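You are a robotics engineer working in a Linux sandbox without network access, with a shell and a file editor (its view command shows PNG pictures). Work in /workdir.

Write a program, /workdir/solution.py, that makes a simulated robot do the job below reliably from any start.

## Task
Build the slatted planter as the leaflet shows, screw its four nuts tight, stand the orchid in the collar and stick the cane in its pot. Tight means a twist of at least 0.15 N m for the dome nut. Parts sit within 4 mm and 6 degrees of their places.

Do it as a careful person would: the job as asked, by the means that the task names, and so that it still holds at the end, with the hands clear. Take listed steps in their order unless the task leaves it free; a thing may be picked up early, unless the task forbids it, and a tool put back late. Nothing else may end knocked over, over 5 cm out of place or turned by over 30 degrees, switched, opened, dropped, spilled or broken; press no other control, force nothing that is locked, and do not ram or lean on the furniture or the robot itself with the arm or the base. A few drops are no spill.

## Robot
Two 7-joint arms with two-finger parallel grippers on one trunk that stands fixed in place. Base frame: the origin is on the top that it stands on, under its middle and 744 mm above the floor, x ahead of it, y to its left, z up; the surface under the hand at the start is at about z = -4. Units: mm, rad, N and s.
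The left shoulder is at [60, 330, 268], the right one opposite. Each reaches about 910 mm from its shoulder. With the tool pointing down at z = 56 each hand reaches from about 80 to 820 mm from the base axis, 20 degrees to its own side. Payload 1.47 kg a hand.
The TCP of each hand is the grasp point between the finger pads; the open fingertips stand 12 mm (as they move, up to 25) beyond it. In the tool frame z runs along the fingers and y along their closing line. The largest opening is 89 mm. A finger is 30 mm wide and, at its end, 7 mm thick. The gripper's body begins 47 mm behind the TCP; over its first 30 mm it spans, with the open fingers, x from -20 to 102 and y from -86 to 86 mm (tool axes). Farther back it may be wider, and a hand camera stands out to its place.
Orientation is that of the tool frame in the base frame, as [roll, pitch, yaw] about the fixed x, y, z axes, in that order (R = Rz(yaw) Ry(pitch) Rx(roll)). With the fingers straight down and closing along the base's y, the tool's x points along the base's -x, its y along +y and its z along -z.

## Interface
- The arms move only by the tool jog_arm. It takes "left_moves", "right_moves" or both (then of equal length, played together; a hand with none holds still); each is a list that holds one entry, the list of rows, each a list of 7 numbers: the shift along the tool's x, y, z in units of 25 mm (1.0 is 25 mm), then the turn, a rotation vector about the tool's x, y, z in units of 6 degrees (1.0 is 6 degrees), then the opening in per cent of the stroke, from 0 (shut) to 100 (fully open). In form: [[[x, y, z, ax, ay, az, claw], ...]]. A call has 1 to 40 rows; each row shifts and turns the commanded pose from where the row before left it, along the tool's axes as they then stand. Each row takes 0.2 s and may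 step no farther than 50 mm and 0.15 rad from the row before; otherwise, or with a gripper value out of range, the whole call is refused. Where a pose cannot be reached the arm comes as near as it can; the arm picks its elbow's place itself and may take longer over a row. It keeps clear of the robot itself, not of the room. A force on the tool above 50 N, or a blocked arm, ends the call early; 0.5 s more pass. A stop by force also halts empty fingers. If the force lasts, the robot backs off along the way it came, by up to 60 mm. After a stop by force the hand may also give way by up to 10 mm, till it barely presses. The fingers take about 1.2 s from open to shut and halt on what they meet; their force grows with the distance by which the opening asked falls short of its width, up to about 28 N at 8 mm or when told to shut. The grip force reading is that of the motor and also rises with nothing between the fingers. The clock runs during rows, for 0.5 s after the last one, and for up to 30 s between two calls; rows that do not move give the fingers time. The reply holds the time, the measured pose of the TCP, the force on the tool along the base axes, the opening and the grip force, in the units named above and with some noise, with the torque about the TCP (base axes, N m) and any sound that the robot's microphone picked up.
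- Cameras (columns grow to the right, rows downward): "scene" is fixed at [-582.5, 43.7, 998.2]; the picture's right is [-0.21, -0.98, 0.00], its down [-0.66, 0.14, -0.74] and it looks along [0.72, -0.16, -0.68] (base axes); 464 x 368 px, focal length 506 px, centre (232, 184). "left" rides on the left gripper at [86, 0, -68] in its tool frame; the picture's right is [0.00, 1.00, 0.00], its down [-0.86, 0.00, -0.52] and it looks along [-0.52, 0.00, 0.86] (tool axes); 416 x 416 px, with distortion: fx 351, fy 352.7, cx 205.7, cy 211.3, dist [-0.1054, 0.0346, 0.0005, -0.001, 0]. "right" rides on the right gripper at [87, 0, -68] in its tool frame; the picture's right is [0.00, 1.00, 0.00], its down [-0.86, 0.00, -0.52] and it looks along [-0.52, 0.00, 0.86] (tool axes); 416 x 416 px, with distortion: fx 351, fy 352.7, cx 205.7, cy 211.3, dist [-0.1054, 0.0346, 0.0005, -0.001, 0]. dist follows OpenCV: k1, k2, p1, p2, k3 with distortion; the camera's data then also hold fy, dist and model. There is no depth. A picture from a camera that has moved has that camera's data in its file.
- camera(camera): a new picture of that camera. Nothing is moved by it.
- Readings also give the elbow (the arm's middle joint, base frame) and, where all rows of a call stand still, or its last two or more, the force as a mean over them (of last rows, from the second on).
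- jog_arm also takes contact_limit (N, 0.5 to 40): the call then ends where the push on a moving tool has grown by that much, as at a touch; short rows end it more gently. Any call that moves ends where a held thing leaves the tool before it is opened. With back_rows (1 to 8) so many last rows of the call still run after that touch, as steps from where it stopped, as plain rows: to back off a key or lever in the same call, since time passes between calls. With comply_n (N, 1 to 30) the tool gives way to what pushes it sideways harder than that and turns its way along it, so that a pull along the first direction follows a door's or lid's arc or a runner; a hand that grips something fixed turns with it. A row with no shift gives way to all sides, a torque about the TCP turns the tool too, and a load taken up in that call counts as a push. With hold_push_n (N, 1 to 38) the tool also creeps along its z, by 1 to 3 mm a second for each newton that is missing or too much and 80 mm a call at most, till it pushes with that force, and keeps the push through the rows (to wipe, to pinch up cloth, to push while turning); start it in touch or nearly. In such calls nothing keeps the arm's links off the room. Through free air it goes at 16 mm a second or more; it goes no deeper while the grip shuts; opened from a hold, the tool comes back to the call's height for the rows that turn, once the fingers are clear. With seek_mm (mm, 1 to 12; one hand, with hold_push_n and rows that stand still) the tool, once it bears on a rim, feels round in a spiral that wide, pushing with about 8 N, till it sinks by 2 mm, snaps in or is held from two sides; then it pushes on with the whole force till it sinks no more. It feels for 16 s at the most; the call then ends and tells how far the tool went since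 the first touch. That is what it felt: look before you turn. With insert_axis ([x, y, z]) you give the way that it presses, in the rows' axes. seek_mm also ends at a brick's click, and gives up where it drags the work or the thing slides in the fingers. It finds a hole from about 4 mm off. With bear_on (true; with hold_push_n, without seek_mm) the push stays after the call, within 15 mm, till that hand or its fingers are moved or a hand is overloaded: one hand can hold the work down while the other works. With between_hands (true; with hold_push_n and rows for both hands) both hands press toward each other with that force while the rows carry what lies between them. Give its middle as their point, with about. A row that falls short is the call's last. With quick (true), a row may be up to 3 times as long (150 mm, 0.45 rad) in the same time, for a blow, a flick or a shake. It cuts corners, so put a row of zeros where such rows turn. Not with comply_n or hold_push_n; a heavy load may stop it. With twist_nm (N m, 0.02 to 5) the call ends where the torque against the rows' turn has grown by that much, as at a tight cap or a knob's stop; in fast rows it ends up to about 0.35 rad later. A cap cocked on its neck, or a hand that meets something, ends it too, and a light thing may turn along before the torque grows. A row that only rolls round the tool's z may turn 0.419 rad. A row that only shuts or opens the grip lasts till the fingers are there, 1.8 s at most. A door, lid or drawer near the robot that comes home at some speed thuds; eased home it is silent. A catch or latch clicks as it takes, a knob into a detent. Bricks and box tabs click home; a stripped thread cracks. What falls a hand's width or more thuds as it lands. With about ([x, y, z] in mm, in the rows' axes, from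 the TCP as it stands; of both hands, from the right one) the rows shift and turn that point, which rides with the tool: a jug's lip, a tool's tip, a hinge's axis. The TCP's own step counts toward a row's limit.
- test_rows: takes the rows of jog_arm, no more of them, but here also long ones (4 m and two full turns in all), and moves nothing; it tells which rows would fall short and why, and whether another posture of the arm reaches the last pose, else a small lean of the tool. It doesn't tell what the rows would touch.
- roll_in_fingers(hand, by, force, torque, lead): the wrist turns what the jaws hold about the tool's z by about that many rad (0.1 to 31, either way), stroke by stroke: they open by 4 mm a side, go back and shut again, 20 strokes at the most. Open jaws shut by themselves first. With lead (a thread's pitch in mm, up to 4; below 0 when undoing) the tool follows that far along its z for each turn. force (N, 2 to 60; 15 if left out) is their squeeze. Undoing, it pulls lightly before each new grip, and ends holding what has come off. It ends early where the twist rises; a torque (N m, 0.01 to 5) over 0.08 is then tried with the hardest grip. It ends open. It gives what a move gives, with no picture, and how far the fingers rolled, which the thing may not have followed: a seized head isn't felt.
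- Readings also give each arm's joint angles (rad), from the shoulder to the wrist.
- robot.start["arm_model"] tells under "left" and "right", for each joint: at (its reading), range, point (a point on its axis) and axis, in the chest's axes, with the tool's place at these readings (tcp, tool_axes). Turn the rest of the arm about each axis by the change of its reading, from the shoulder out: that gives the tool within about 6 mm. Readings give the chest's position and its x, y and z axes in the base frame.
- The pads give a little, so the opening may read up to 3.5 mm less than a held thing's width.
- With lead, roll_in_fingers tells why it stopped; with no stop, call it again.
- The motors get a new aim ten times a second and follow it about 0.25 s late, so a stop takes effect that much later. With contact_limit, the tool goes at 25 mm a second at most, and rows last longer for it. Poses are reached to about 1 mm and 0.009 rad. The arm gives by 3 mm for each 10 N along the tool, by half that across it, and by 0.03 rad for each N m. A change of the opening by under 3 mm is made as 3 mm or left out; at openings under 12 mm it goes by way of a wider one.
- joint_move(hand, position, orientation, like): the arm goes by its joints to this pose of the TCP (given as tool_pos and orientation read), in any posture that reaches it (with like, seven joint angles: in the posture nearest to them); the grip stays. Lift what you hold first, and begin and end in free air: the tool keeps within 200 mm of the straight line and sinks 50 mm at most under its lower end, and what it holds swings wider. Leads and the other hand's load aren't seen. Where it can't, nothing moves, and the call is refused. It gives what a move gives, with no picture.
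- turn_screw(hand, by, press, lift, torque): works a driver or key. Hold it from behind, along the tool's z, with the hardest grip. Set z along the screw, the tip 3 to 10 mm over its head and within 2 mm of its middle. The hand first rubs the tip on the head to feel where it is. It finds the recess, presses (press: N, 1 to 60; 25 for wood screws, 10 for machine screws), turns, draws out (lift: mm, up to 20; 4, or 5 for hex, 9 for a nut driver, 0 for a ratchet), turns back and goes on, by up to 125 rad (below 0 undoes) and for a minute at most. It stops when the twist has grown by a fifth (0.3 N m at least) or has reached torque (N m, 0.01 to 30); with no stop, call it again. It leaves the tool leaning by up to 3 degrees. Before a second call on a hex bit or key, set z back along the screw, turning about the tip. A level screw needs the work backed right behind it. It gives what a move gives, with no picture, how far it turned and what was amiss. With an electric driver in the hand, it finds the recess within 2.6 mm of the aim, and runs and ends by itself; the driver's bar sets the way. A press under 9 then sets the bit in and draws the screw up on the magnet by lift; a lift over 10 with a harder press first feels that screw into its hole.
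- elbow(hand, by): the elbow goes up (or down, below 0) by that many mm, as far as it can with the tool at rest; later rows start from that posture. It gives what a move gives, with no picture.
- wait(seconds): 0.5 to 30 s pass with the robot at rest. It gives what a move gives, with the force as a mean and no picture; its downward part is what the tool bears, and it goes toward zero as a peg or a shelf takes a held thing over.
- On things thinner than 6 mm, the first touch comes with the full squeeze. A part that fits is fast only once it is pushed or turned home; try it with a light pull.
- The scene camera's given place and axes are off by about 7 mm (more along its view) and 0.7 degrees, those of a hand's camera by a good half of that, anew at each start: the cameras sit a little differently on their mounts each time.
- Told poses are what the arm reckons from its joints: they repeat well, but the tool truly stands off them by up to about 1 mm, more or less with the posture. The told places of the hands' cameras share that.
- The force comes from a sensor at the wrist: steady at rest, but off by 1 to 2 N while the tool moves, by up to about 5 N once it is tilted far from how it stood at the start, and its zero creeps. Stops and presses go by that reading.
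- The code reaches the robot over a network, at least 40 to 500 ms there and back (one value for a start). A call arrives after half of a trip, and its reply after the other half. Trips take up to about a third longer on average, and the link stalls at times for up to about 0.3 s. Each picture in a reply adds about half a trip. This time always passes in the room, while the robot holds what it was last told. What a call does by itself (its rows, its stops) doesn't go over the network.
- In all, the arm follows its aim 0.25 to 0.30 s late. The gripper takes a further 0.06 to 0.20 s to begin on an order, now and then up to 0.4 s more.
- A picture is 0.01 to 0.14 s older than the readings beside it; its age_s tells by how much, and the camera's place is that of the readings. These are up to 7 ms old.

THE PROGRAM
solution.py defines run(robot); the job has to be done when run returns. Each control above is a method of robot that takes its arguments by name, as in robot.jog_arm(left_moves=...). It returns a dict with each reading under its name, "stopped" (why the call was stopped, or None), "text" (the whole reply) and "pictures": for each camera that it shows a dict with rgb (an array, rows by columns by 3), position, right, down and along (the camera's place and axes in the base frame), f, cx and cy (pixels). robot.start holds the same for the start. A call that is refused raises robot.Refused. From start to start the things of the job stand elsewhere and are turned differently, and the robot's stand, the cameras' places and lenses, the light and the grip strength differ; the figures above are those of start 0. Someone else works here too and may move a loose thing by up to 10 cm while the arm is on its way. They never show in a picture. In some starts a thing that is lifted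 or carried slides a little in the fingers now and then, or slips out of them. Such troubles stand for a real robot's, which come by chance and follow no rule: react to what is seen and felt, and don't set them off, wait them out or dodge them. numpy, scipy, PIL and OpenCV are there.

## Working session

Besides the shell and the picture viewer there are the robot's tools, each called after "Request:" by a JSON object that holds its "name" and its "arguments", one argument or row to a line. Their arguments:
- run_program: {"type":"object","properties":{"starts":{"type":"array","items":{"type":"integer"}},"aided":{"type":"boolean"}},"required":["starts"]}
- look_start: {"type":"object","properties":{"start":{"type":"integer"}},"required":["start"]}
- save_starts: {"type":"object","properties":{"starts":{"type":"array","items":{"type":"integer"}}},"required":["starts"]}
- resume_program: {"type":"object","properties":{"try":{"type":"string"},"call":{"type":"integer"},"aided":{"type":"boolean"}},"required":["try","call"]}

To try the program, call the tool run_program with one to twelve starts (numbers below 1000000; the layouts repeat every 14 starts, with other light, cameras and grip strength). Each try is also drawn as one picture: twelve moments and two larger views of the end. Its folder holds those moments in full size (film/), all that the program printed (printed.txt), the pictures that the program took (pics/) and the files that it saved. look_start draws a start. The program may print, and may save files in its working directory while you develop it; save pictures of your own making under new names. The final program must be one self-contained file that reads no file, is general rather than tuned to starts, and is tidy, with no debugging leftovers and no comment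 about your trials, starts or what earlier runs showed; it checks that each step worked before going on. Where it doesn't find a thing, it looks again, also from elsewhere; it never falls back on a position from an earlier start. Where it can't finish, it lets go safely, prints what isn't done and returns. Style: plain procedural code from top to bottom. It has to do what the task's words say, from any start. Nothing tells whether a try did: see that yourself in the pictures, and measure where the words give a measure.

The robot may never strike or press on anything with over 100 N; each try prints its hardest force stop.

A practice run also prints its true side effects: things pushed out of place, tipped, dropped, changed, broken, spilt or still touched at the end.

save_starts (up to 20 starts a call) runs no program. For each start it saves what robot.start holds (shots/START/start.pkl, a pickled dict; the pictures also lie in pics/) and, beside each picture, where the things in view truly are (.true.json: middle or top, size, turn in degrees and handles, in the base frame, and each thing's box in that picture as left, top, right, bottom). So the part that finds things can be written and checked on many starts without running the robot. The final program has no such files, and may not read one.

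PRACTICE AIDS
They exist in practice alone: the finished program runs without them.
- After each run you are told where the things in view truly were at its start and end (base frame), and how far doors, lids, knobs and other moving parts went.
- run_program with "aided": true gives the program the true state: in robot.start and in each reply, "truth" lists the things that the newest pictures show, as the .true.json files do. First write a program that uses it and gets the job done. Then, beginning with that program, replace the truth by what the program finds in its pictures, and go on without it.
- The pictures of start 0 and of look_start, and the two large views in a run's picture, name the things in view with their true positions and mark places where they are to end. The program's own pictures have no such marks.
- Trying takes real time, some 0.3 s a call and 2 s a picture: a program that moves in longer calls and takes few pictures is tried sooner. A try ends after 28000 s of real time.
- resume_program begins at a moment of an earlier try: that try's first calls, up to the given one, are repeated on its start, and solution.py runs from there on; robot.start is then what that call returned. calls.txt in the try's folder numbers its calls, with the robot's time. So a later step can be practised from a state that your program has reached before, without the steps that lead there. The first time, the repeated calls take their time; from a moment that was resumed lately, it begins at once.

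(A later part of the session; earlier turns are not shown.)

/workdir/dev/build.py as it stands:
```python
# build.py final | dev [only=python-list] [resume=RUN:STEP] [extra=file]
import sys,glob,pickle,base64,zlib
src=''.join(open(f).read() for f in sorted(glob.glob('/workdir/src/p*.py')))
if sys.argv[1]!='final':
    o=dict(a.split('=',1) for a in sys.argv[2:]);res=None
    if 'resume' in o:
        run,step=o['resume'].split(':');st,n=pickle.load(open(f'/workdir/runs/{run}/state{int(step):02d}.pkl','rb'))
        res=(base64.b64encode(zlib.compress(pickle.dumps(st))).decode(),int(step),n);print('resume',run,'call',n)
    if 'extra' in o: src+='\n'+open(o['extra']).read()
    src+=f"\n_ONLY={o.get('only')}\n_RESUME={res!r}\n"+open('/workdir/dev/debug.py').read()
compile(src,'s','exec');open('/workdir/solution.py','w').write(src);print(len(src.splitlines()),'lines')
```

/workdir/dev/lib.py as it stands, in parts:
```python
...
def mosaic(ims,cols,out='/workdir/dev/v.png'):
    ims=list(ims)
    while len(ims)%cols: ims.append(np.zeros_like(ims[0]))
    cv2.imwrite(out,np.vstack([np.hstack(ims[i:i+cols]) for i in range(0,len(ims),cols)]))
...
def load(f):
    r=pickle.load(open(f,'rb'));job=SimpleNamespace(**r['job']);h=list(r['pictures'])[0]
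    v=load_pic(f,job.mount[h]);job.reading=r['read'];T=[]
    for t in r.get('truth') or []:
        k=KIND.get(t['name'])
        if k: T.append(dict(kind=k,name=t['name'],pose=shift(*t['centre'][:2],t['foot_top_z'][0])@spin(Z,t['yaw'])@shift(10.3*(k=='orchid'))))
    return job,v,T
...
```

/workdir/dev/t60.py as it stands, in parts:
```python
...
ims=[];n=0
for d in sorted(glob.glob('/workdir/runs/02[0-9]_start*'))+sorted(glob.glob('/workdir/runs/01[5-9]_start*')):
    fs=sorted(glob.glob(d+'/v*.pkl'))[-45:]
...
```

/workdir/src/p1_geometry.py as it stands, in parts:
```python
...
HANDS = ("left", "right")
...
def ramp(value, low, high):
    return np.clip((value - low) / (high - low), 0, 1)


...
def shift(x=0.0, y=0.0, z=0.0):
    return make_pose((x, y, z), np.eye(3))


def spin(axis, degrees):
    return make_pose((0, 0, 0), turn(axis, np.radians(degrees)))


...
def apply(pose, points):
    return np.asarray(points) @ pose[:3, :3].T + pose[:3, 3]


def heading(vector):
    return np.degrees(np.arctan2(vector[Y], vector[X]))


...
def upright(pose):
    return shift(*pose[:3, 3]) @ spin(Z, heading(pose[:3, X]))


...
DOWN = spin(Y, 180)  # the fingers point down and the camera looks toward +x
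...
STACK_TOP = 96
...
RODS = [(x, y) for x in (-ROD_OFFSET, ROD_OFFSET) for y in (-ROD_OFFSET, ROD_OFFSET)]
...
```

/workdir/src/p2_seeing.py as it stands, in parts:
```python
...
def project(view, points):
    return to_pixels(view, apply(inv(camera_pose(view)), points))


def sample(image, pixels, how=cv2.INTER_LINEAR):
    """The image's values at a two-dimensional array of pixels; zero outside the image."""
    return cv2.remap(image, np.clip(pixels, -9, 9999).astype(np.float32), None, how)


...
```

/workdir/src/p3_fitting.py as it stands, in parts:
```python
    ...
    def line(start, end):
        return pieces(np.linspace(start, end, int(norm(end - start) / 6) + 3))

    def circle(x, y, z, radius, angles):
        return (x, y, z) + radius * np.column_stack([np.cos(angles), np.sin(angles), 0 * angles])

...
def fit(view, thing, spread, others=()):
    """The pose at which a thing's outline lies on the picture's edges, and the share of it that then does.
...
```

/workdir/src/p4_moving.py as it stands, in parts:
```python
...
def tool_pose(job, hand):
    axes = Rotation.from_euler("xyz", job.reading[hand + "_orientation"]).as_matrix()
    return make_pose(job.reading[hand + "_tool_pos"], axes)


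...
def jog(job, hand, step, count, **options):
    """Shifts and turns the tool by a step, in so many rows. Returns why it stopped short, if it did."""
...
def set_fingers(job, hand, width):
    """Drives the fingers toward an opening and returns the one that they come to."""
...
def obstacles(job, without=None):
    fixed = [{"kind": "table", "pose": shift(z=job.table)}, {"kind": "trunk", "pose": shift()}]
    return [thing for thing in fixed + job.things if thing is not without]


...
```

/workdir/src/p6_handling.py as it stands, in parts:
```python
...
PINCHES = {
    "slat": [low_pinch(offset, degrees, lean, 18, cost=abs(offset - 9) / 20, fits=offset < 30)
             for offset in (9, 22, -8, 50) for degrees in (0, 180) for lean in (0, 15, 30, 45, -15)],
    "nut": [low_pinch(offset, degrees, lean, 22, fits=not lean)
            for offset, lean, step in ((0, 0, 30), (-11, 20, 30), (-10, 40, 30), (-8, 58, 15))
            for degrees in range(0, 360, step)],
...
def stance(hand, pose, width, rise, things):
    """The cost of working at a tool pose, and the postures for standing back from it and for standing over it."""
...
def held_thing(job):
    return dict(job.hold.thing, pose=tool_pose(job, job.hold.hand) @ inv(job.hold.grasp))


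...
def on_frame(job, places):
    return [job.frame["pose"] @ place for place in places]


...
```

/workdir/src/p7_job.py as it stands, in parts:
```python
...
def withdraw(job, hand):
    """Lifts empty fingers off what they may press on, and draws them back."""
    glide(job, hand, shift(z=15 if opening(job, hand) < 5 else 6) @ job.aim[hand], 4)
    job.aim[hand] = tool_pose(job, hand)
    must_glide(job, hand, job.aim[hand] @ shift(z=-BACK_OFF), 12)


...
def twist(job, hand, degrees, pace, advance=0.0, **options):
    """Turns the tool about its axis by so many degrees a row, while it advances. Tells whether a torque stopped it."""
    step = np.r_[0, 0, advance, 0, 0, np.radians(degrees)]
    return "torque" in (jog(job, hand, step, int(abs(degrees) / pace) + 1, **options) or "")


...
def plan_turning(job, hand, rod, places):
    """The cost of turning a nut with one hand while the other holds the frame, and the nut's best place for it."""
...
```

View /workdir/dev/v.png

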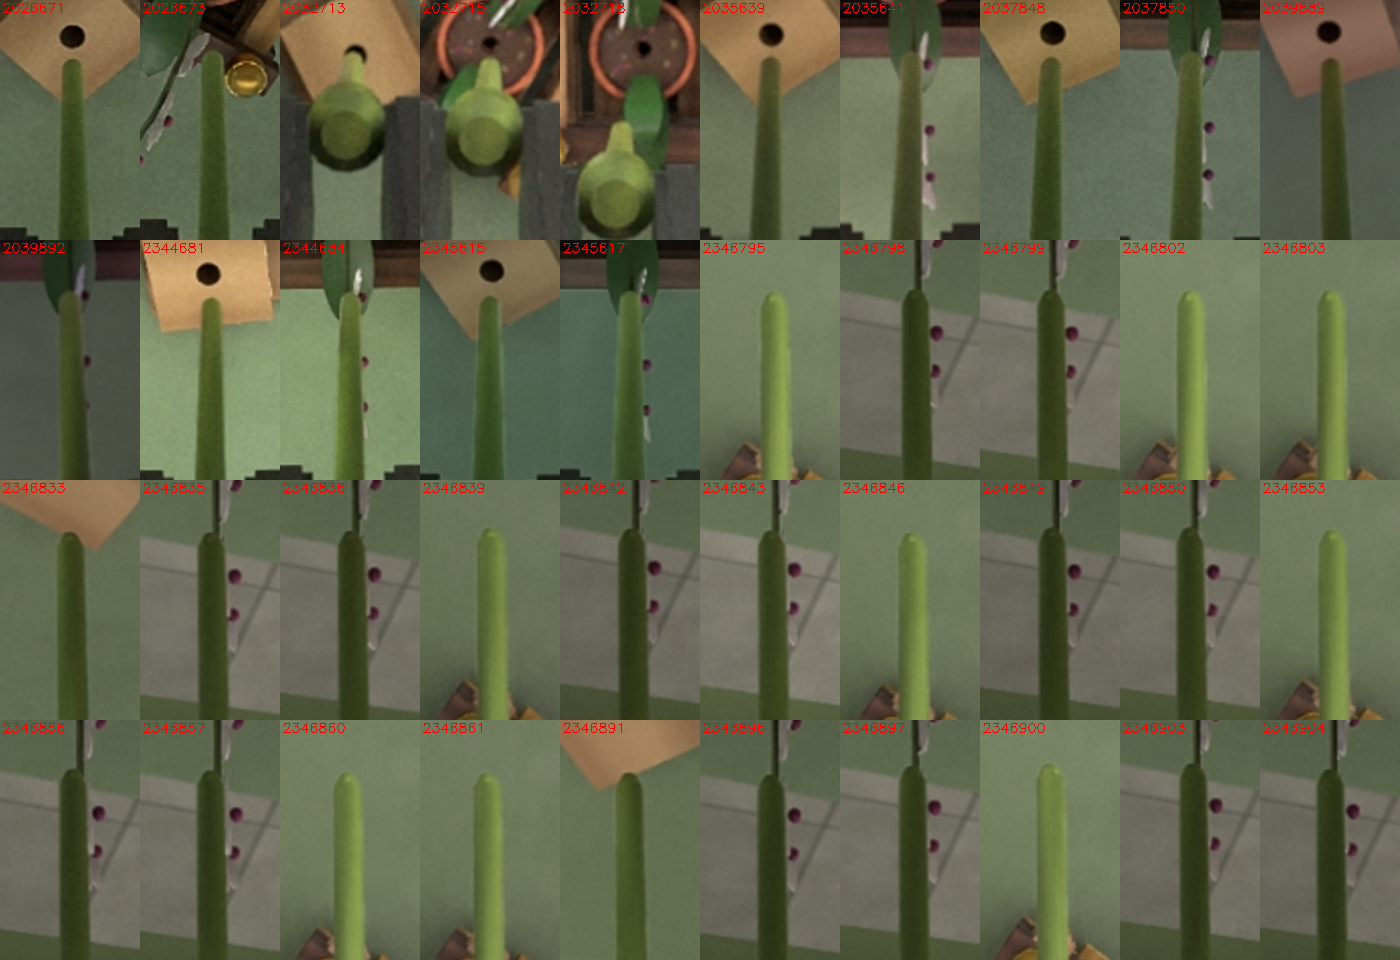

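```bash
cd /workdir/dev; cat > t61.py <<'E'
from lib import *
import os
if not os.path.exists('canes.pkl'):
    L=[]
    for d in sorted(glob.glob('/workdir/runs/02[0-9]_start*')):
        k=0
        for f in sorted(glob.glob(d+'/v*.pkl'))[-75:]:
            r=pickle.load(open(f,'rb'));h=r['job']['hold']
            if h and h.thing['kind']=='cane' and r['read'][h.hand+'_width']>4 and k<5: L.append(f);k+=1
    pickle.dump(L,open('canes.pkl','wb'))
ims=[]
for f in pickle.load(open('canes.pkl','rb')):
    job,v,T=load(f);h=job.hold
    h.way=min(PINCHES['cane'],key=lambda w:abs(w.grasp-h.way.grasp).max())
    t=held_thing(job)
    pv={"kind": "pivot", "pose": t["pose"] @ h.way.pivot, "parts": [('cane', inv(h.way.pivot))]}
    pv['pose'],s0=fit(v,pv,(2,.7,1,1.2,2.5,0))
    D=np.arange(14,-14,-.25)
    poses=[pv['pose']@spin(Y,d) for d in D]
    tips=project(v,np.array([[(p@pv['parts'][0][1])[:3,3] for p in poses]]))
    hue=sample(v.colour,tips)[0,:,1:]
    own=np.median(hue[:16],0)
    dist=norm(hue-own,axis=1)
    k=np.argmax(np.cumsum(0.5-ramp(dist,0.1,0.3)))
    lo=tips[0,56]-(35,60);z=2
    im=cv2.warpAffine(v.lens['rgb'],np.array([[z,0,-lo[0]*z],[0,z,-lo[1]*z]]),(140,240),flags=cv2.INTER_CUBIC)[...,::-1].copy()
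    for u,dd in zip(tips[0],dist): cv2.circle(im,(int(90+dd*60),int((u[1]-lo[1])*z)),0,(255,255,0))
    cv2.line(im,(102,0),(102,240),(255,255,255))
    cv2.circle(im,tuple(((tips[0,k]-lo)*z).astype(int)),2,(0,0,255),-1)
    cv2.putText(im,f[16:17]+f[23:25]+f[-7:-4]+' %.1f'%D[k],(2,12),0,.45,(0,0,255));cv2.putText(im,'%.2f %.2f'%tuple(own),(2,232),0,.4,(0,0,255));ims.append(im)
print(len(ims));mosaic(ims[:44],11)
E
python3 t61.py
```

```text
50
```

View /workdir/dev/v.png

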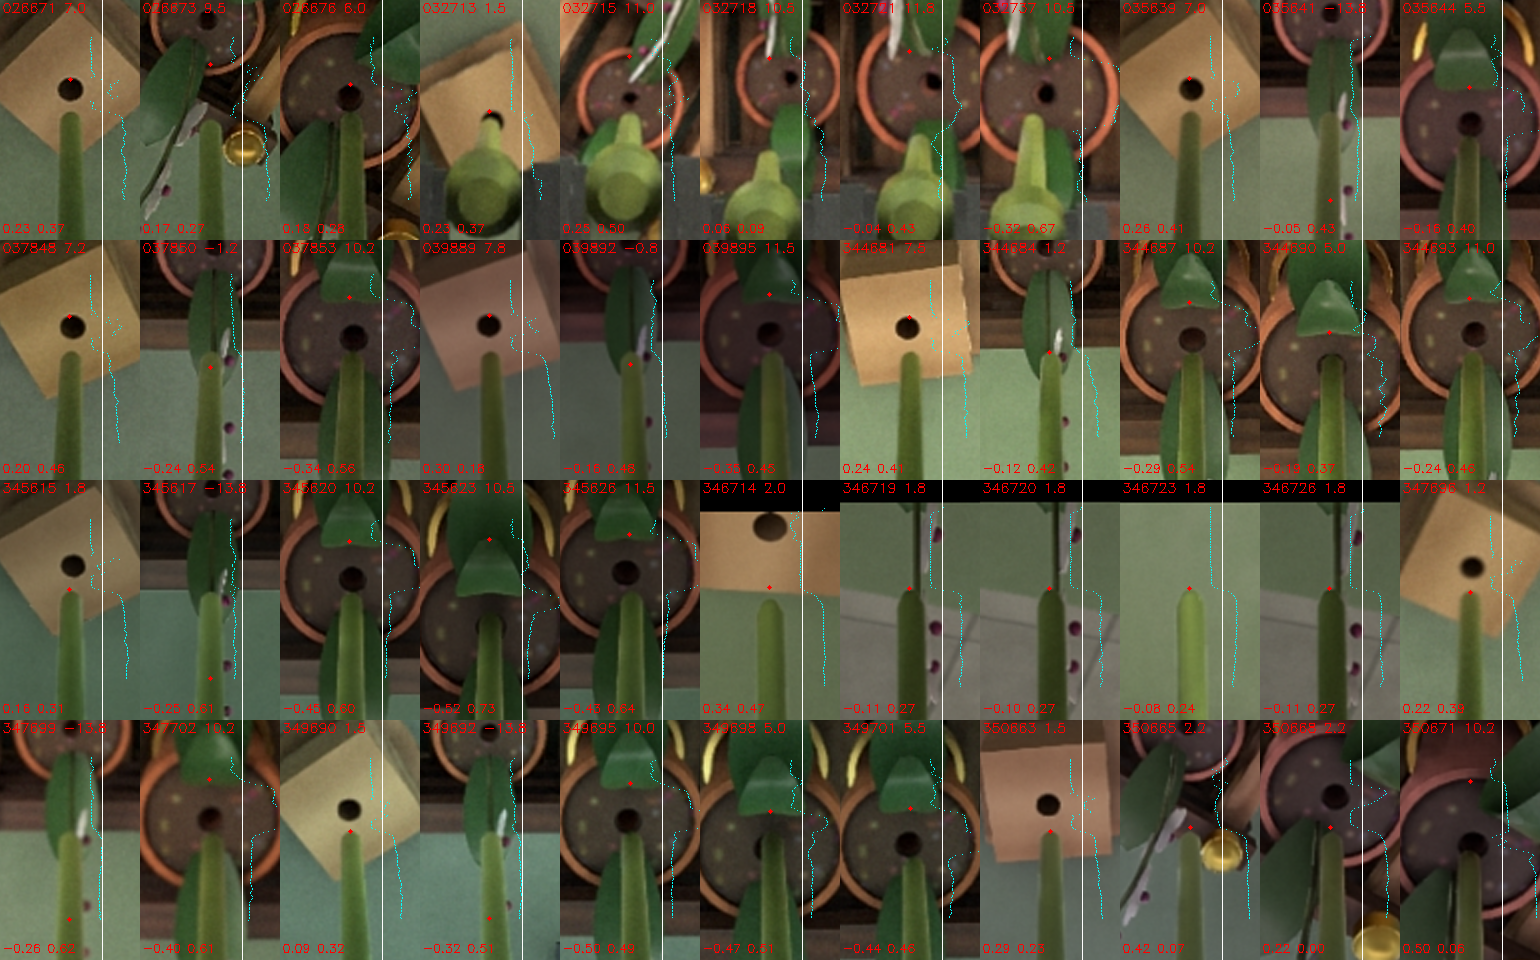

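```bash
cd /workdir/dev; sed -i 's/D=np.arange(14,-14,-.25)/D=np.arange(-14,14,.25)/; s/ramp(dist,0.1,0.3)/ramp(dist,0.15,0.45)/' t61.py; python3 t61.py
```

```text
50
```

View /workdir/dev/v.png

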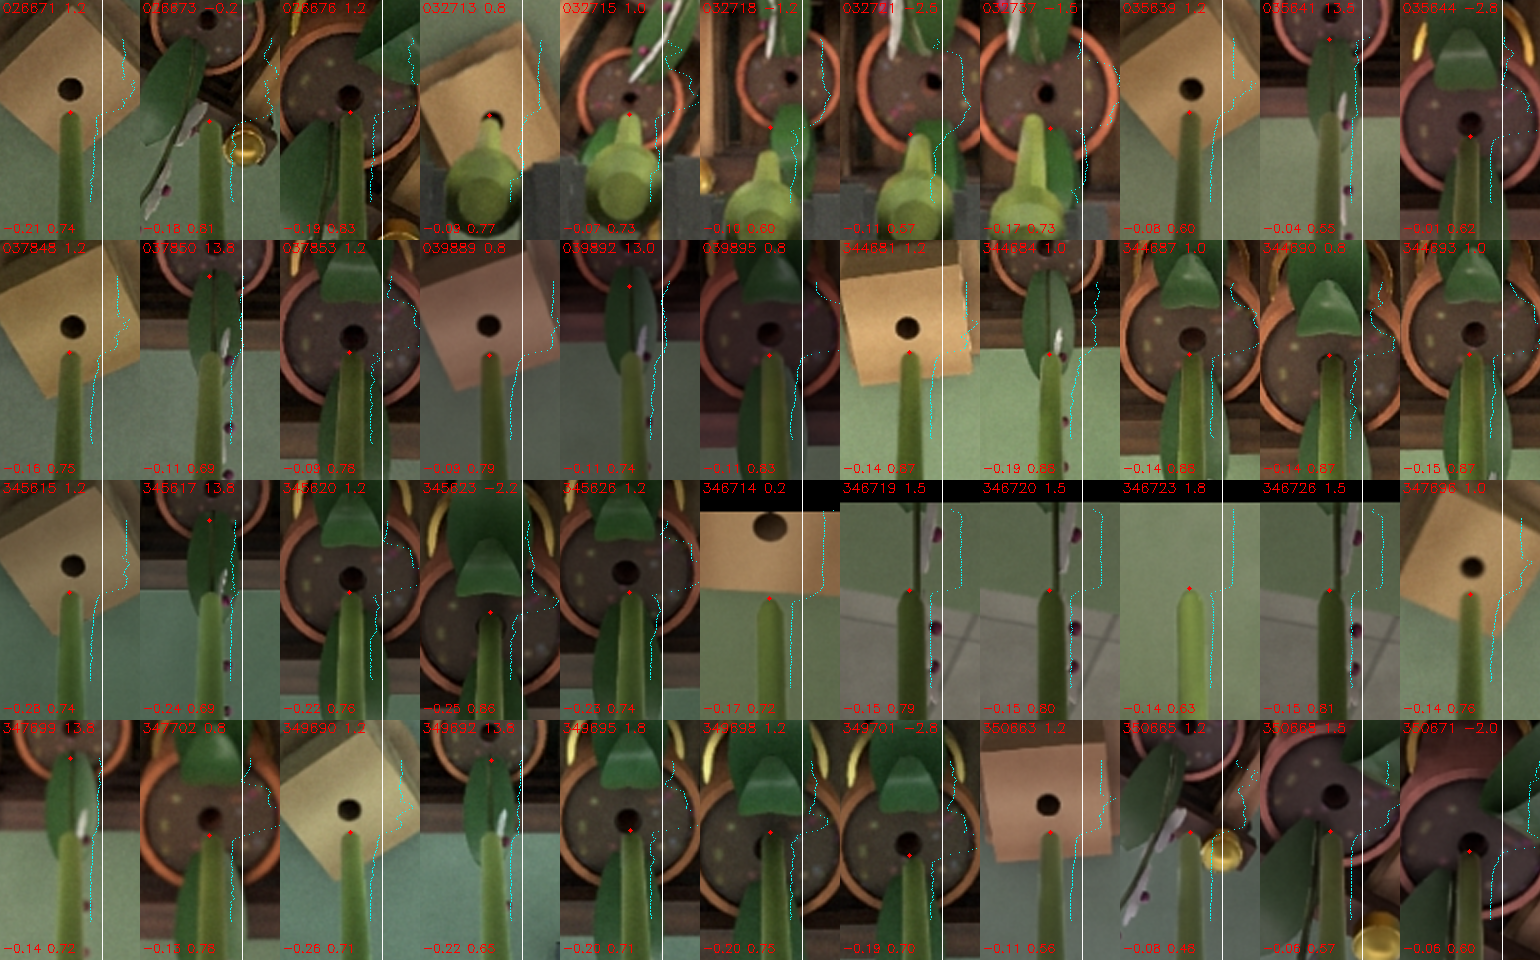

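```bash
cd /workdir; grep -nE "STEP 1[1-4]|Trouble" runs/023_start48/printed.txt | cut -c1-120; awk '/STEP 1[1-4]/{f=1} f' runs/023_start48/printed.txt | grep -B12 -m1 "does not get tight" | cut -c1-170; ls runs/023_start48/state*
```

```text
695:STEP 11 a nut call 310 real 873s
815:STEP 12 a nut call 396 real 2123s
1117:Trouble with a nut: the nut does not get tight
1163:STEP 12 a nut call 695 real 4047s
1205:STEP 13 a nut call 719 real 4178s
1307:STEP 14 a nut call 794 real 5513s
1339:Trouble with a nut: no hand can bring a nut to its place
1371:STEP 14 a nut call 812 real 5564s
1403:Trouble with a nut: no hand can bring a nut to its place
1448:STEP 14 a nut call 839 real 5633s
1480:Trouble with a nut: no hand can bring a nut to its place
1525:STEP 14 a nut call 866 real 5701s
1557:Trouble with a nut: no hand can bring a nut to its place
1602:STEP 14 a nut call 893 real 5763s
1634:Trouble with a nut: no hand can bring a nut to its place
  #658 1214s jog_a r [ 199.7 -367.4  125.7] F [-0.1, 0.0, 0.1] oF12 M [-0.05, -0.04, -0.01] q7 -0.817 w 21.1 28.2 q  {'twist_nm': 0.1}  
  #659 1215s jog_a r [ 199.7 -367.4  125.7] F [-0.3, 0.3, 0.0] oF12 M [-0.03, -0.04, 0.01] q7 -0.817 w 35.5 0.1 q    
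  #660 1216s jog_a r [ 199.7 -367.4  125.7] F [-0.2, 0.3, 0.0] oF12 M [-0.03, -0.04, 0.01] q7 -0.817 w 35.5 0.1 q    
  #661 1218s jog_a r [ 199.7 -367.4  125.8] F [-0.1, 0.1, 0.0] oF13 M [0.0, 0.04, -0.07] q7 -0.817 w 21.1 27.7 q    
  #662 1219s jog_a r [ 199.7 -367.4  125.8] F [0.2, 0.0, 0.1] oF12 M [-0.05, 0.04, -0.06] q7 -0.817 w 21.1 28.2 q  {'twist_nm': 0.1}  
  #663 1221s jog_a r [ 199.7 -367.4  125.8] F [-0.2, 0.2, 0.0] oF12 M [-0.02, -0.03, 0.0] q7 -0.817 w 35.5 0.1 q    
  #664 1222s jog_a r [ 199.7 -367.4  125.8] F [-0.2, 0.2, -0.1] oF12 M [-0.03, -0.03, 0.01] q7 -0.817 w 35.5 0.1 q    
  #665 1223s jog_a r [ 199.7 -367.4  125.9] F [-0.2, 0.4, 0.0] oF12 M [-0.07, -0.01, 0.02] q7 -0.815 w 21.1 27.7 q    
  #666 1224s jog_a r [ 199.7 -367.4  125.9] F [-0.6, 0.2, 0.0] oF12 M [-0.05, -0.13, 0.07] q7 -0.815 w 21.1 27.7 q  {'twist_nm': 0.1}  
  #667 1226s jog_a r [ 199.7 -367.4  125.9] F [-0.3, 0.3, 0.1] oF12 M [-0.04, -0.05, 0.0] q7 -0.815 w 35.5 0.1 q    
  #668 1227s jog_a r [ 199.7 -367.4  125.9] F [-0.4, 0.4, 0.1] oF12 M [-0.04, -0.06, 0.0] q7 -0.815 w 35.5 0.0 q    
  #669 1229s jog_a r [ 199.7 -367.4  126. ] F [-0.5, 0.3, 0.0] oF12 M [-0.01, -0.11, -0.02] q7 -0.815 w 21.1 27.4 q    
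Trouble with a nut: the nut does not get tight
runs/023_start48/state00.pkl
runs/023_start48/state01.pkl
runs/023_start48/state02.pkl
runs/023_start48/state03.pkl
runs/023_start48/state04.pkl
runs/023_start48/state05.pkl
runs/023_start48/state06.pkl
runs/023_start48/state07.pkl
runs/023_start48/state08.pkl
runs/023_start48/state09.pkl
runs/023_start48/state10.pkl
runs/023_start48/state11.pkl
runs/023_start48/state12.pkl
runs/023_start48/state13.pkl
runs/023_start48/state14.pkl
```

```bash
cd /workdir/dev; cat > t62.py <<'E'
from lib import *
import lib
st,n=pickle.load(open('/workdir/runs/023_start48/state14.pkl','rb'));job=SimpleNamespace(**st)
print([(t['kind'],t['pose'][:2,3].round(),round(heading(t['pose'][:3,0]))) for t in job.things])
for rod in RODS:
    places = [shift(*rod, STACK_TOP) @ spin(Z, degrees) for degrees in range(0, 360, 30)]
    print(apply(job.frame['pose'],(*rod,0)).round())
    for hand in HANDS:
        way=PINCHES['nut'][0]
        S=[stance(hand, t @ way.grasp, way.open, 0, obstacles(job)) for t in on_frame(job, places)]
        c,_,q=min(S,key=lambda s:s[0])
        print('  ',hand,round(c,2),q,round(plan_turning(job,hand,rod,places)[0],2))
E
python3 t62.py; sed -n 830,880p ../runs/023_start48/printed.txt | grep -E "joint|twist" | cut -c1-200 | tail -12
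```

```text
[('frame', array([ 260., -316.]), 85), ('wall', array([ 693., -383.]), -13), ('leaflet', array([ 473., -332.]), -11), ('orchid', array([ 318., -630.]), -2), ('cane', array([ 182., -636.]), 0), ('holder', array([ 182., -636.]), 78), ('nut', array([ 115., -192.]), 0)]
[ 312. -376.   -3.]
   left inf None inf
   right 0.97 [-0.18 -0.62  0.    2.92  0.    0.84 -0.1 ] 1.42
[ 200. -368.   -3.]
   left inf None inf
   right 2.89 [ 0.91 -0.74 -0.75  2.86  2.55 -0.96 -2.38] 3.33
[ 321. -265.   -3.]
   left 0.81 [1.16 0.72 0.   1.32 0.   1.1  1.08] 1.54
   right 0.85 [ 0.2  -0.56  0.05  2.88  0.03  0.82  0.3 ] inf
[ 209. -256.   -3.]
   left inf None inf
   right 2.34 [ 1.94 -0.92 -0.95  2.84  2.33 -1.12 -1.4 ] inf
  #410 834s joint r [ 516.8 -319.7  268.1] F [-1.8, -2.0, -1.2] oF-1 M [0.21, -0.28, 0.21] q7 -1.164 w 22.6 28.3 q [ 0.53 -0.42 -0.26  2.7   1.19 -0.24 -1.16]   
  REFUSED joint_move {'hand': 'right', 'position': array([ 200.03, -364.73,  157.07]), 'orientation': array([ 3.14,  0.  , -0.06]), 'like': array([ 0.96, -0.85, -0.69,  2.8 ,  2.58, -1.13, -2.35])} it
  REFUSED joint_move {'hand': 'right', 'position': array([ 402.2 , -415.19,  221.25]), 'orientation': array([ 3.03, -0.73, -0.15]), 'like': array([ 0.75, -0.63, -0.47,  2.75,  1.88, -0.68, -1.76])} it
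  #411 836s joint r [ 474.8 -381.8  260.9] F [-1.8, -2.2, -2.3] oF-1 M [0.19, -0.37, 0.28] q7 -1.452 w 22.6 28.2 q [ 0.59 -0.51 -0.32  2.72  1.54 -0.44 -1.45]   
  #412 837s joint r [ 402.2 -415.7  221.5] F [-1.3, -1.7, -2.1] oF-1 M [0.15, -0.29, 0.2] q7 -1.77 w 22.6 27.5 q [ 0.73 -0.63 -0.46  2.75  1.9  -0.67 -1.77]   
  #413 838s joint r [ 200.  -365.1  157.2] F [0.2, 0.0, 0.4] oF-1 M [0.0, 0.04, 0.0] q7 -2.339 w 22.6 28.1 q [ 0.97 -0.86 -0.69  2.81  2.58 -1.13 -2.34]   
  #421 853s joint l [620.4 353.6 251.6] F [-0.9, -0.4, -0.8] oF0 M [0.07, -0.16, 0.04] q7 0.03 w 0.0 22.5 q [-0.03 -0.03 -0.01  2.24 -0.05  0.36  0.03]   
  #422 856s joint l [ 258.8 -173.3  158.6] F [-1.0, -1.3, -1.0] oF0 M [-0.03, -0.1, 0.19] q7 -0.024 w 0.0 22.4 q [ 1.08  0.38  0.09  2.61 -0.04 -0.98 -0.02]   
  #426 866s jog_a r [ 199.9 -367.2  125.8] F [-0.2, -0.9, 0.0] oF12 M [0.05, -0.01, 0.0] q7 -0.45 w 22.6 27.7 q  {'twist_nm': 0.1}  
  #430 873s jog_a r [ 200.  -367.6  125.2] F [0.0, -0.5, 0.8] oF12 M [0.04, 0.01, 0.01] q7 -0.44 w 22.9 27.3 q  {'twist_nm': 0.1}  
  #434 881s jog_a r [ 200.3 -367.5  125.7] F [0.5, -1.2, 0.6] oF12 M [0.07, 0.04, 0.0] q7 -0.452 w 21.1 27.7 q  {'twist_nm': 0.1}  
  #438 888s jog_a r [ 200.2 -367.7  125.1] F [-0.2, -0.5, 0.1] oF12 M [0.02, 0.01, -0.02] q7 -0.44 w 22.9 27.8 q  {'twist_nm': 0.1}  
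```

```bash
cd /workdir; grep -E "^  #3(3[6-9]|4[0-9]|5[0-5]) " runs/022_start36/printed.txt | cut -c1-175; cat dev/x5.py; ls runs/022_start36 | head -30 | tr '\n' ' '
```

```text
  #336 662s jog_a r [542.  -15.3 113.3] F [1.5, -2.0, -0.1] oF13 M [0.02, -0.01, 0.0] q7 2.398 w 21.3 22.5 q  {'twist_nm': 0.1}  
  #337 663s jog_a r [541.7 -14.6 114. ] F [-0.3, 0.1, 0.0] oF13 M [-0.02, -0.04, 0.02] q7 2.393 w 35.6 0.2 q    
  #338 666s jog_a r [541.3 -14.9 114.5] F [-0.1, 0.1, 0.0] oF13 M [-0.03, 0.0, 0.01] q7 -2.016 w 35.6 0.0 q    
  #339 668s jog_a r [541.4 -14.9 114.6] F [0.8, 0.9, -0.1] oF13 M [-0.03, 0.0, 0.03] q7 -2.014 w 21.3 22.9 q    
  #340 672s jog_a r [542.1 -15.3 113.9] F [0.0, -2.3, 0.3] oF12 M [-0.05, -0.03, 0.03] q7 2.398 w 21.3 22.9 q  {'twist_nm': 0.1}  
  #341 673s jog_a r [541.6 -14.2 113.9] F [0.1, 0.1, 0.1] oF12 M [-0.02, 0.04, 0.01] q7 2.398 w 35.6 0.0 q    
  #342 676s jog_a r [541.7 -14.4 114.7] F [-0.2, 0.2, -0.2] oF12 M [-0.04, -0.01, 0.01] q7 -2.009 w 35.6 0.1 q    
  #343 678s jog_a r [541.8 -14.6 114.4] F [-0.1, -0.2, -0.2] oF12 M [0.02, 0.0, 0.03] q7 -2.007 w 21.3 23.0 q    
  #344 680s jog_a r [542.5 -14.7 114.2] F [0.1, -0.2, -0.1] oF13 M [-0.02, -0.01, -0.12] q7 -0.599 w 21.3 23.2 q  {'twist_nm': 0.1} STOP stopped in row 6 (right hand): the tor
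  #345 681s jog_a r [542.4 -14.6 114.3] F [-0.2, 0.2, -0.1] oF12 M [-0.02, -0.02, 0.01] q7 -0.599 w 35.6 0.1 q    
  #346 683s jog_a r [542.7 -14.4 114.6] F [-0.1, 0.1, 0.2] oF12 M [0.0, -0.03, 0.01] q7 -1.581 w 35.6 0.0 q    
  #347 684s jog_a r [542.2 -14.6 113.8] F [-1.6, -1.2, -0.1] oF12 M [0.01, 0.0, 0.03] q7 -1.58 w 22.7 22.6 q    
  #348 685s jog_a r [542.2 -14.6 113.8] F [-0.4, -0.2, 0.0] oF12 M [0.01, 0.01, 0.03] q7 -1.531 w 22.4 23.5 q    
  #349 686s jog_a r [542.4 -14.8 113.8] F [-0.1, -0.1, -0.2] oF13 M [0.01, -0.03, 0.01] q7 -1.478 w 22.4 22.8 q    
  #350 687s jog_a r [542.2 -14.6 113.8] F [0.1, 0.2, -0.2] oF12 M [-0.01, 0.02, 0.0] q7 -1.428 w 22.1 23.0 q    
  #351 688s jog_a r [542.2 -14.4 113.8] F [0.0, 0.4, -0.1] oF13 M [-0.04, -0.01, -0.05] q7 -1.377 w 21.6 22.6 q    
  #352 689s jog_a r [542.3 -14.5 113.8] F [0.0, 0.3, 0.0] oF12 M [-0.02, -0.01, 0.12] q7 -1.332 w 21.3 23.1 q    
  #353 690s jog_a r [542.2 -14.6 113.8] F [0.1, 0.1, -0.2] oF13 M [-0.04, 0.06, 0.17] q7 -1.29 w 21.3 23.3 q    
  #354 692s jog_a r [542.2 -14.6 113.8] F [0.1, -0.1, -0.1] oF13 M [0.0, -0.02, 0.2] q7 -1.241 w 21.3 22.8 q    
  #355 693s jog_a r [542.3 -14.5 113.8] F [0.2, -0.1, 0.0] oF13 M [-0.02, -0.01, 0.22] q7 -1.189 w 21.6 22.6 q    
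def screw_down(job, seat):
    hand, width = job.hold.hand, job.hold.way.open
    snug, turned = False, 0
    while turned < 12 * 360:
        ahead = free_turn(job, hand, 1)
        turned += max(ahead, 50)
        if snug:
            for k in range(26): twist(job, hand, 2.5, 1.5)
            for k in range(3):
                set_fingers(job, hand, width); twist(job, hand, -50, 23); set_fingers(job, hand, 0)
                twist(job, hand, 55, 1.5, twist_nm=(.25,.2,.3)[k])
            return
        advance = min(PITCH * ahead / 360, height_over(job, seat) + 1)
        snug = not snug and twist(job, hand, ahead, 20, advance, twist_nm=0.1)
        set_fingers(job, hand, width)
        twist(job, hand, -min(free_turn(job, hand, -1), 90 if snug else 360), 23)
        if set_fingers(job, hand, 0) < 15:
            break
    raise RuntimeError("the nut does not get tight")
calls.txt film film.png pics printed.txt solution.py state11.pkl state12.pkl v0289.pkl v0295.pkl v0298.pkl 
```

```bash
cd /workdir; cat > dev/x6.py <<'E'
def fit_nut(job, rod):
    job.aim = {h: tool_pose(job, h) for h in HANDS}; job.claw = dict.fromkeys(HANDS, 0)
    hand = "right"
    job.aim[hand] = upright(job.aim[hand] @ DOWN) @ DOWN
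    withdraw(job, "left")
    def show():
        print("   FR", [(t['name'][-5:], t['centre'], t['yaw']) for t in job.reading['truth'] if 'frame' in t['name'] or ('nut' in t['name'] and t['centre'][2] > 60)])
    for push, n in ((12, 1), (12, 1), (20, 1), (28, 1)):
        jog(job, hand, np.zeros(6), 6, hold_push_n=push, bear_on=True)
        twist(job, hand, 100, 10, twist_nm=0.1, hold_push_n=push, bear_on=True); show()
        for k in range(7):
            twist(job, hand, 3, 1.6, hold_push_n=push, bear_on=True)
        show()
        set_fingers(job, hand, 36)
        job.aim[hand][Z, 3] = 114.2
        twist(job, hand, -100, 23)
        set_fingers(job, hand, 0)
    set_fingers(job, hand, 36)
E
python3 dev/build.py dev 'only=[11]' resume=022_start36:11 extra=dev/x6.py
```

```text
resume 022_start36 call 286
1870 lines
```

Request:
{"name": "resume_program", "arguments": {
  "try": "022_start36",
  "call": 343,
  "aided": true
}}

```text
start 36: the program ran to its end; ended at 760 s after 56 calls; force stops 1, the hardest at 62 N; side effects: none; picture: runs/024_start36/film.png
truly, at the start (base frame, mm): planter frame middle [467.0, -45.0, 43.0], turned 158.0 degrees; dark slat middle [190.0, 140.0, -3.0], turned -35.0 degrees; dark slat middle [372.0, 144.0, -3.0], turned -103.0 degrees; pale slat middle [247.0, -138.0, -3.0], turned -178.0 degrees; pale slat middle [475.0, -253.0, -3.0], turned 36.0 degrees; dark slat middle [236.0, -22.0, -3.0], turned -76.0 degrees; dark slat middle [256.0, 383.0, -3.0], turned 112.0 degrees; pale slat middle [343.0, -514.0, -3.0], turned 13.0 degrees; pale slat middle [207.0, -320.0, -3.0], turned -55.0 degrees; dark slat middle [557.0, 282.0, -3.0], turned 95.0 degrees; dark slat middle [449.0, 368.0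, -3.0], turned -178.0 degrees; potted orchid middle [526.0, -403.0, 93.0], turned -166.0 degrees; orchid cane middle [324.0, -397.0, 59.0], turned -84.0 degrees; dome nut middle [309.0, 38.0, -1.0], turned 85.0 degrees; dome nut middle [325.0, -51.0, -1.0], turned 53.0 degrees; dome nut middle [337.0, 422.0, -1.0], turned -101.0 degrees
truly, at the end (base frame, mm): planter frame middle [541.0, -50.0, 43.0], turned -152.0 degrees; dark slat middle [492.0, -77.0, 23.0], turned -62.0 degrees; dark slat middle [591.0, -24.0, 23.0], turned -63.0 degrees; dark slat middle [591.0, -23.0, 79.0], turned 118.0 degrees; dark slat middle [492.0, -75.0, 79.0], turned 118.0 degrees; dark slat middle [592.0, -24.0, 51.0], turned 118.0 degrees; potted orchid middle [526.0, -403.0, 93.0], turned -166.0 degrees; orchid cane middle [324.0, -397.0, 59.0], turned -84.0 degrees; dome nut middle [309.0, 38.0, -1.0], turned 85.0 degrees; dome nut middle [325.0, -51.0, -1.0], turned 53.0 degrees; dome nut middle [337.0, 422.0, -1.0], turned -101.0 degrees; dome nut middle [565.0, 25.0, 95.0], turned 47.0 degrees; leaflet middle [729.0, -60.0, 123.0], turned -90.0 degrees; cane holder middle [321.0, -396.0, 7.0], turned -84.0 degrees
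```

```bash
cd /workdir; cut -c1-200 runs/024_start36/printed.txt | sed -e "s/'hold_push_n'/p/; s/, 'bear_on': True//; s/jog_a//" | head -44
```

```text
STEP 11 a nut call 286 real 1312s
  #287 679s  l [395.1 -38.1 116.6] F [2.5, -0.8, 1.1] oF0 M [0.14, 0.27, -0.15] q7 -0.028 w 0.0 17.8 q    
  glide err [-1.5  1.  -7.5] [-0.02 -0.69  0.14] [0.0s]
  #288 682s  l [341.6  17.3 152.9] F [2.7, -1.1, 1.1] oF0 M [0.16, 0.28, -0.15] q7 -0.012 w 0.0 18.2 q    
  glide err [0.53 0.41 0.5 ] [-0. -0.  0.] [0.0s]
  #289 683s  r [542.7 -14.8 113.9] F [-4.9, -3.9, 12.1] oF1 M [-0.1, 0.07, 0.04] q7 -2.005 w 21.3 23.0 q  {p: 12}  
  #290 686s  r [542.8 -14.4 112.6] F [-0.8, -0.2, 0.3] oF1 M [-0.03, -0.02, -0.05] q7 -0.635 w 21.3 22.4 q  {'twist_nm': 0.1, p: 12} STOP stopped in row 11 (right han
   FR [('frame', [470.0, -45.0, 43.0], 158.0)]
  #291 687s  r [543.5 -13.3 112.5] F [-6.0, -3.3, 12.8] oF1 M [-0.09, 0.16, 0.06] q7 -0.59 w 21.3 22.4 q  {p: 12}  
  NEWPOS planter frame [469.0, -41.0, 43.0] 156.0 0 [148.0, 148.0, 105.0]
  NEWPOS dark slat [419.0, -19.0, 52.0] -114.0 0 [148.0, 18.0, 14.0]
  NEWPOS dark slat [418.0, -19.0, 24.0] -114.0 0 [148.0, 18.0, 14.0]
  NEWPOS pale slat [446.0, -92.0, 38.0] -24.0 0 [148.0, 18.0, 14.0]
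  NEWPOS pale slat [447.0, -93.0, 66.0] 155.0 0 [148.0, 18.0, 14.0]
  NEWPOS dark slat [418.0, -18.0, 80.0] 66.0 0 [148.0, 18.0, 14.0]
  #292 688s  r [543.4 -12.2 112. ] F [-4.1, -0.5, 9.8] oF1 M [-0.06, 0.04, 0.15] q7 -0.543 w 21.3 22.9 q  {p: 12}  
  NEWPOS planter frame [468.0, -37.0, 43.0] 153.0 0 [148.0, 148.0, 105.0]
  NEWPOS dark slat [419.0, -13.0, 51.0] -117.0 0 [148.0, 18.0, 14.0]
  NEWPOS dark slat [418.0, -13.0, 23.0] -117.0 0 [148.0, 18.0, 14.0]
  NEWPOS pale slat [494.0, 12.0, 65.0] 153.0 0 [148.0, 18.0, 14.0]
  NEWPOS pale slat [493.0, 12.0, 37.0] -27.0 0 [148.0, 18.0, 14.0]
  NEWPOS dark slat [518.0, -63.0, 23.0] -117.0 0 [148.0, 18.0, 14.0]
  NEWPOS dark slat [519.0, -62.0, 79.0] 64.0 0 [148.0, 18.0, 14.0]
  NEWPOS pale slat [443.0, -87.0, 37.0] -27.0 0 [148.0, 18.0, 14.0]
  NEWPOS pale slat [443.0, -88.0, 65.0] 153.0 0 [148.0, 18.0, 14.0]
  NEWPOS dark slat [418.0, -12.0, 79.0] 63.0 0 [148.0, 18.0, 14.0]
  NEWPOS dark slat [518.0, -63.0, 51.0] 63.0 0 [148.0, 18.0, 14.0]
  #293 689s  r [543.5 -12.  111.9] F [-4.6, -1.9, 11.8] oF1 M [0.02, 0.12, 0.16] q7 -0.496 w 21.3 23.2 q  {p: 12}  
  #294 690s  r [543.7 -11.6 111.8] F [-4.4, -0.3, 11.0] oF1 M [0.05, 0.09, 0.16] q7 -0.449 w 21.6 23.0 q  {p: 12}  
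  NEWPOS dark slat [419.0, -7.0, 51.0] -119.0 0 [148.0, 18.0, 14.0]
  NEWPOS dark slat [418.0, -8.0, 23.0] -119.0 0 [148.0, 18.0, 14.0]
  NEWPOS pale slat [440.0, -83.0, 37.0] -29.0 0 [148.0, 18.0, 14.0]
  NEWPOS pale slat [441.0, -84.0, 65.0] 151.0 0 [148.0, 18.0, 14.0]
  NEWPOS dark slat [418.0, -7.0, 79.0] 61.0 0 [148.0, 18.0, 14.0]
  #295 692s  r [543.8 -11.6 111.7] F [-4.7, -0.7, 12.7] oF1 M [0.01, 0.11, 0.19] q7 -0.396 w 21.6 22.5 q  {p: 12}  
  #296 693s  r [543.9 -11.5 111.6] F [-3.8, -0.3, 12.4] oF1 M [-0.01, 0.06, 0.21] q7 -0.353 w 21.6 23.1 q  {p: 12}  
  NEWPOS planter frame [468.0, -33.0, 43.0] 151.0 0 [148.0, 148.0, 105.0]
  #297 694s  r [544.  -11.4 111.5] F [-3.7, -0.2, 12.1] oF1 M [0.0, 0.07, 0.22] q7 -0.304 w 21.6 22.9 q  {p: 12}  
  NEWPOS pale slat [496.0, 16.0, 65.0] 150.0 0 [148.0, 18.0, 14.0]
  NEWPOS pale slat [495.0, 16.0, 37.0] -30.0 0 [148.0, 18.0, 14.0]
   FR [('frame', [467.0, -32.0, 43.0], 150.0)]
  #298 695s  r [543.3 -14.2 103.1] F [-0.2, 0.1, 0.0] oF1 M [0.0, -0.02, 0.02] q7 -0.291 w 35.6 0.0 q    
  #299 697s  r [542.8 -14.3 103.1] F [-0.4, 0.0, -0.1] oF1 M [0.0, -0.04, 0.02] q7 -1.911 w 36.4 0.0 q    
  NEWPOS planter frame [531.0, -93.0, 43.0] -145.0 0 [148.0, 148.0, 105.0]
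```

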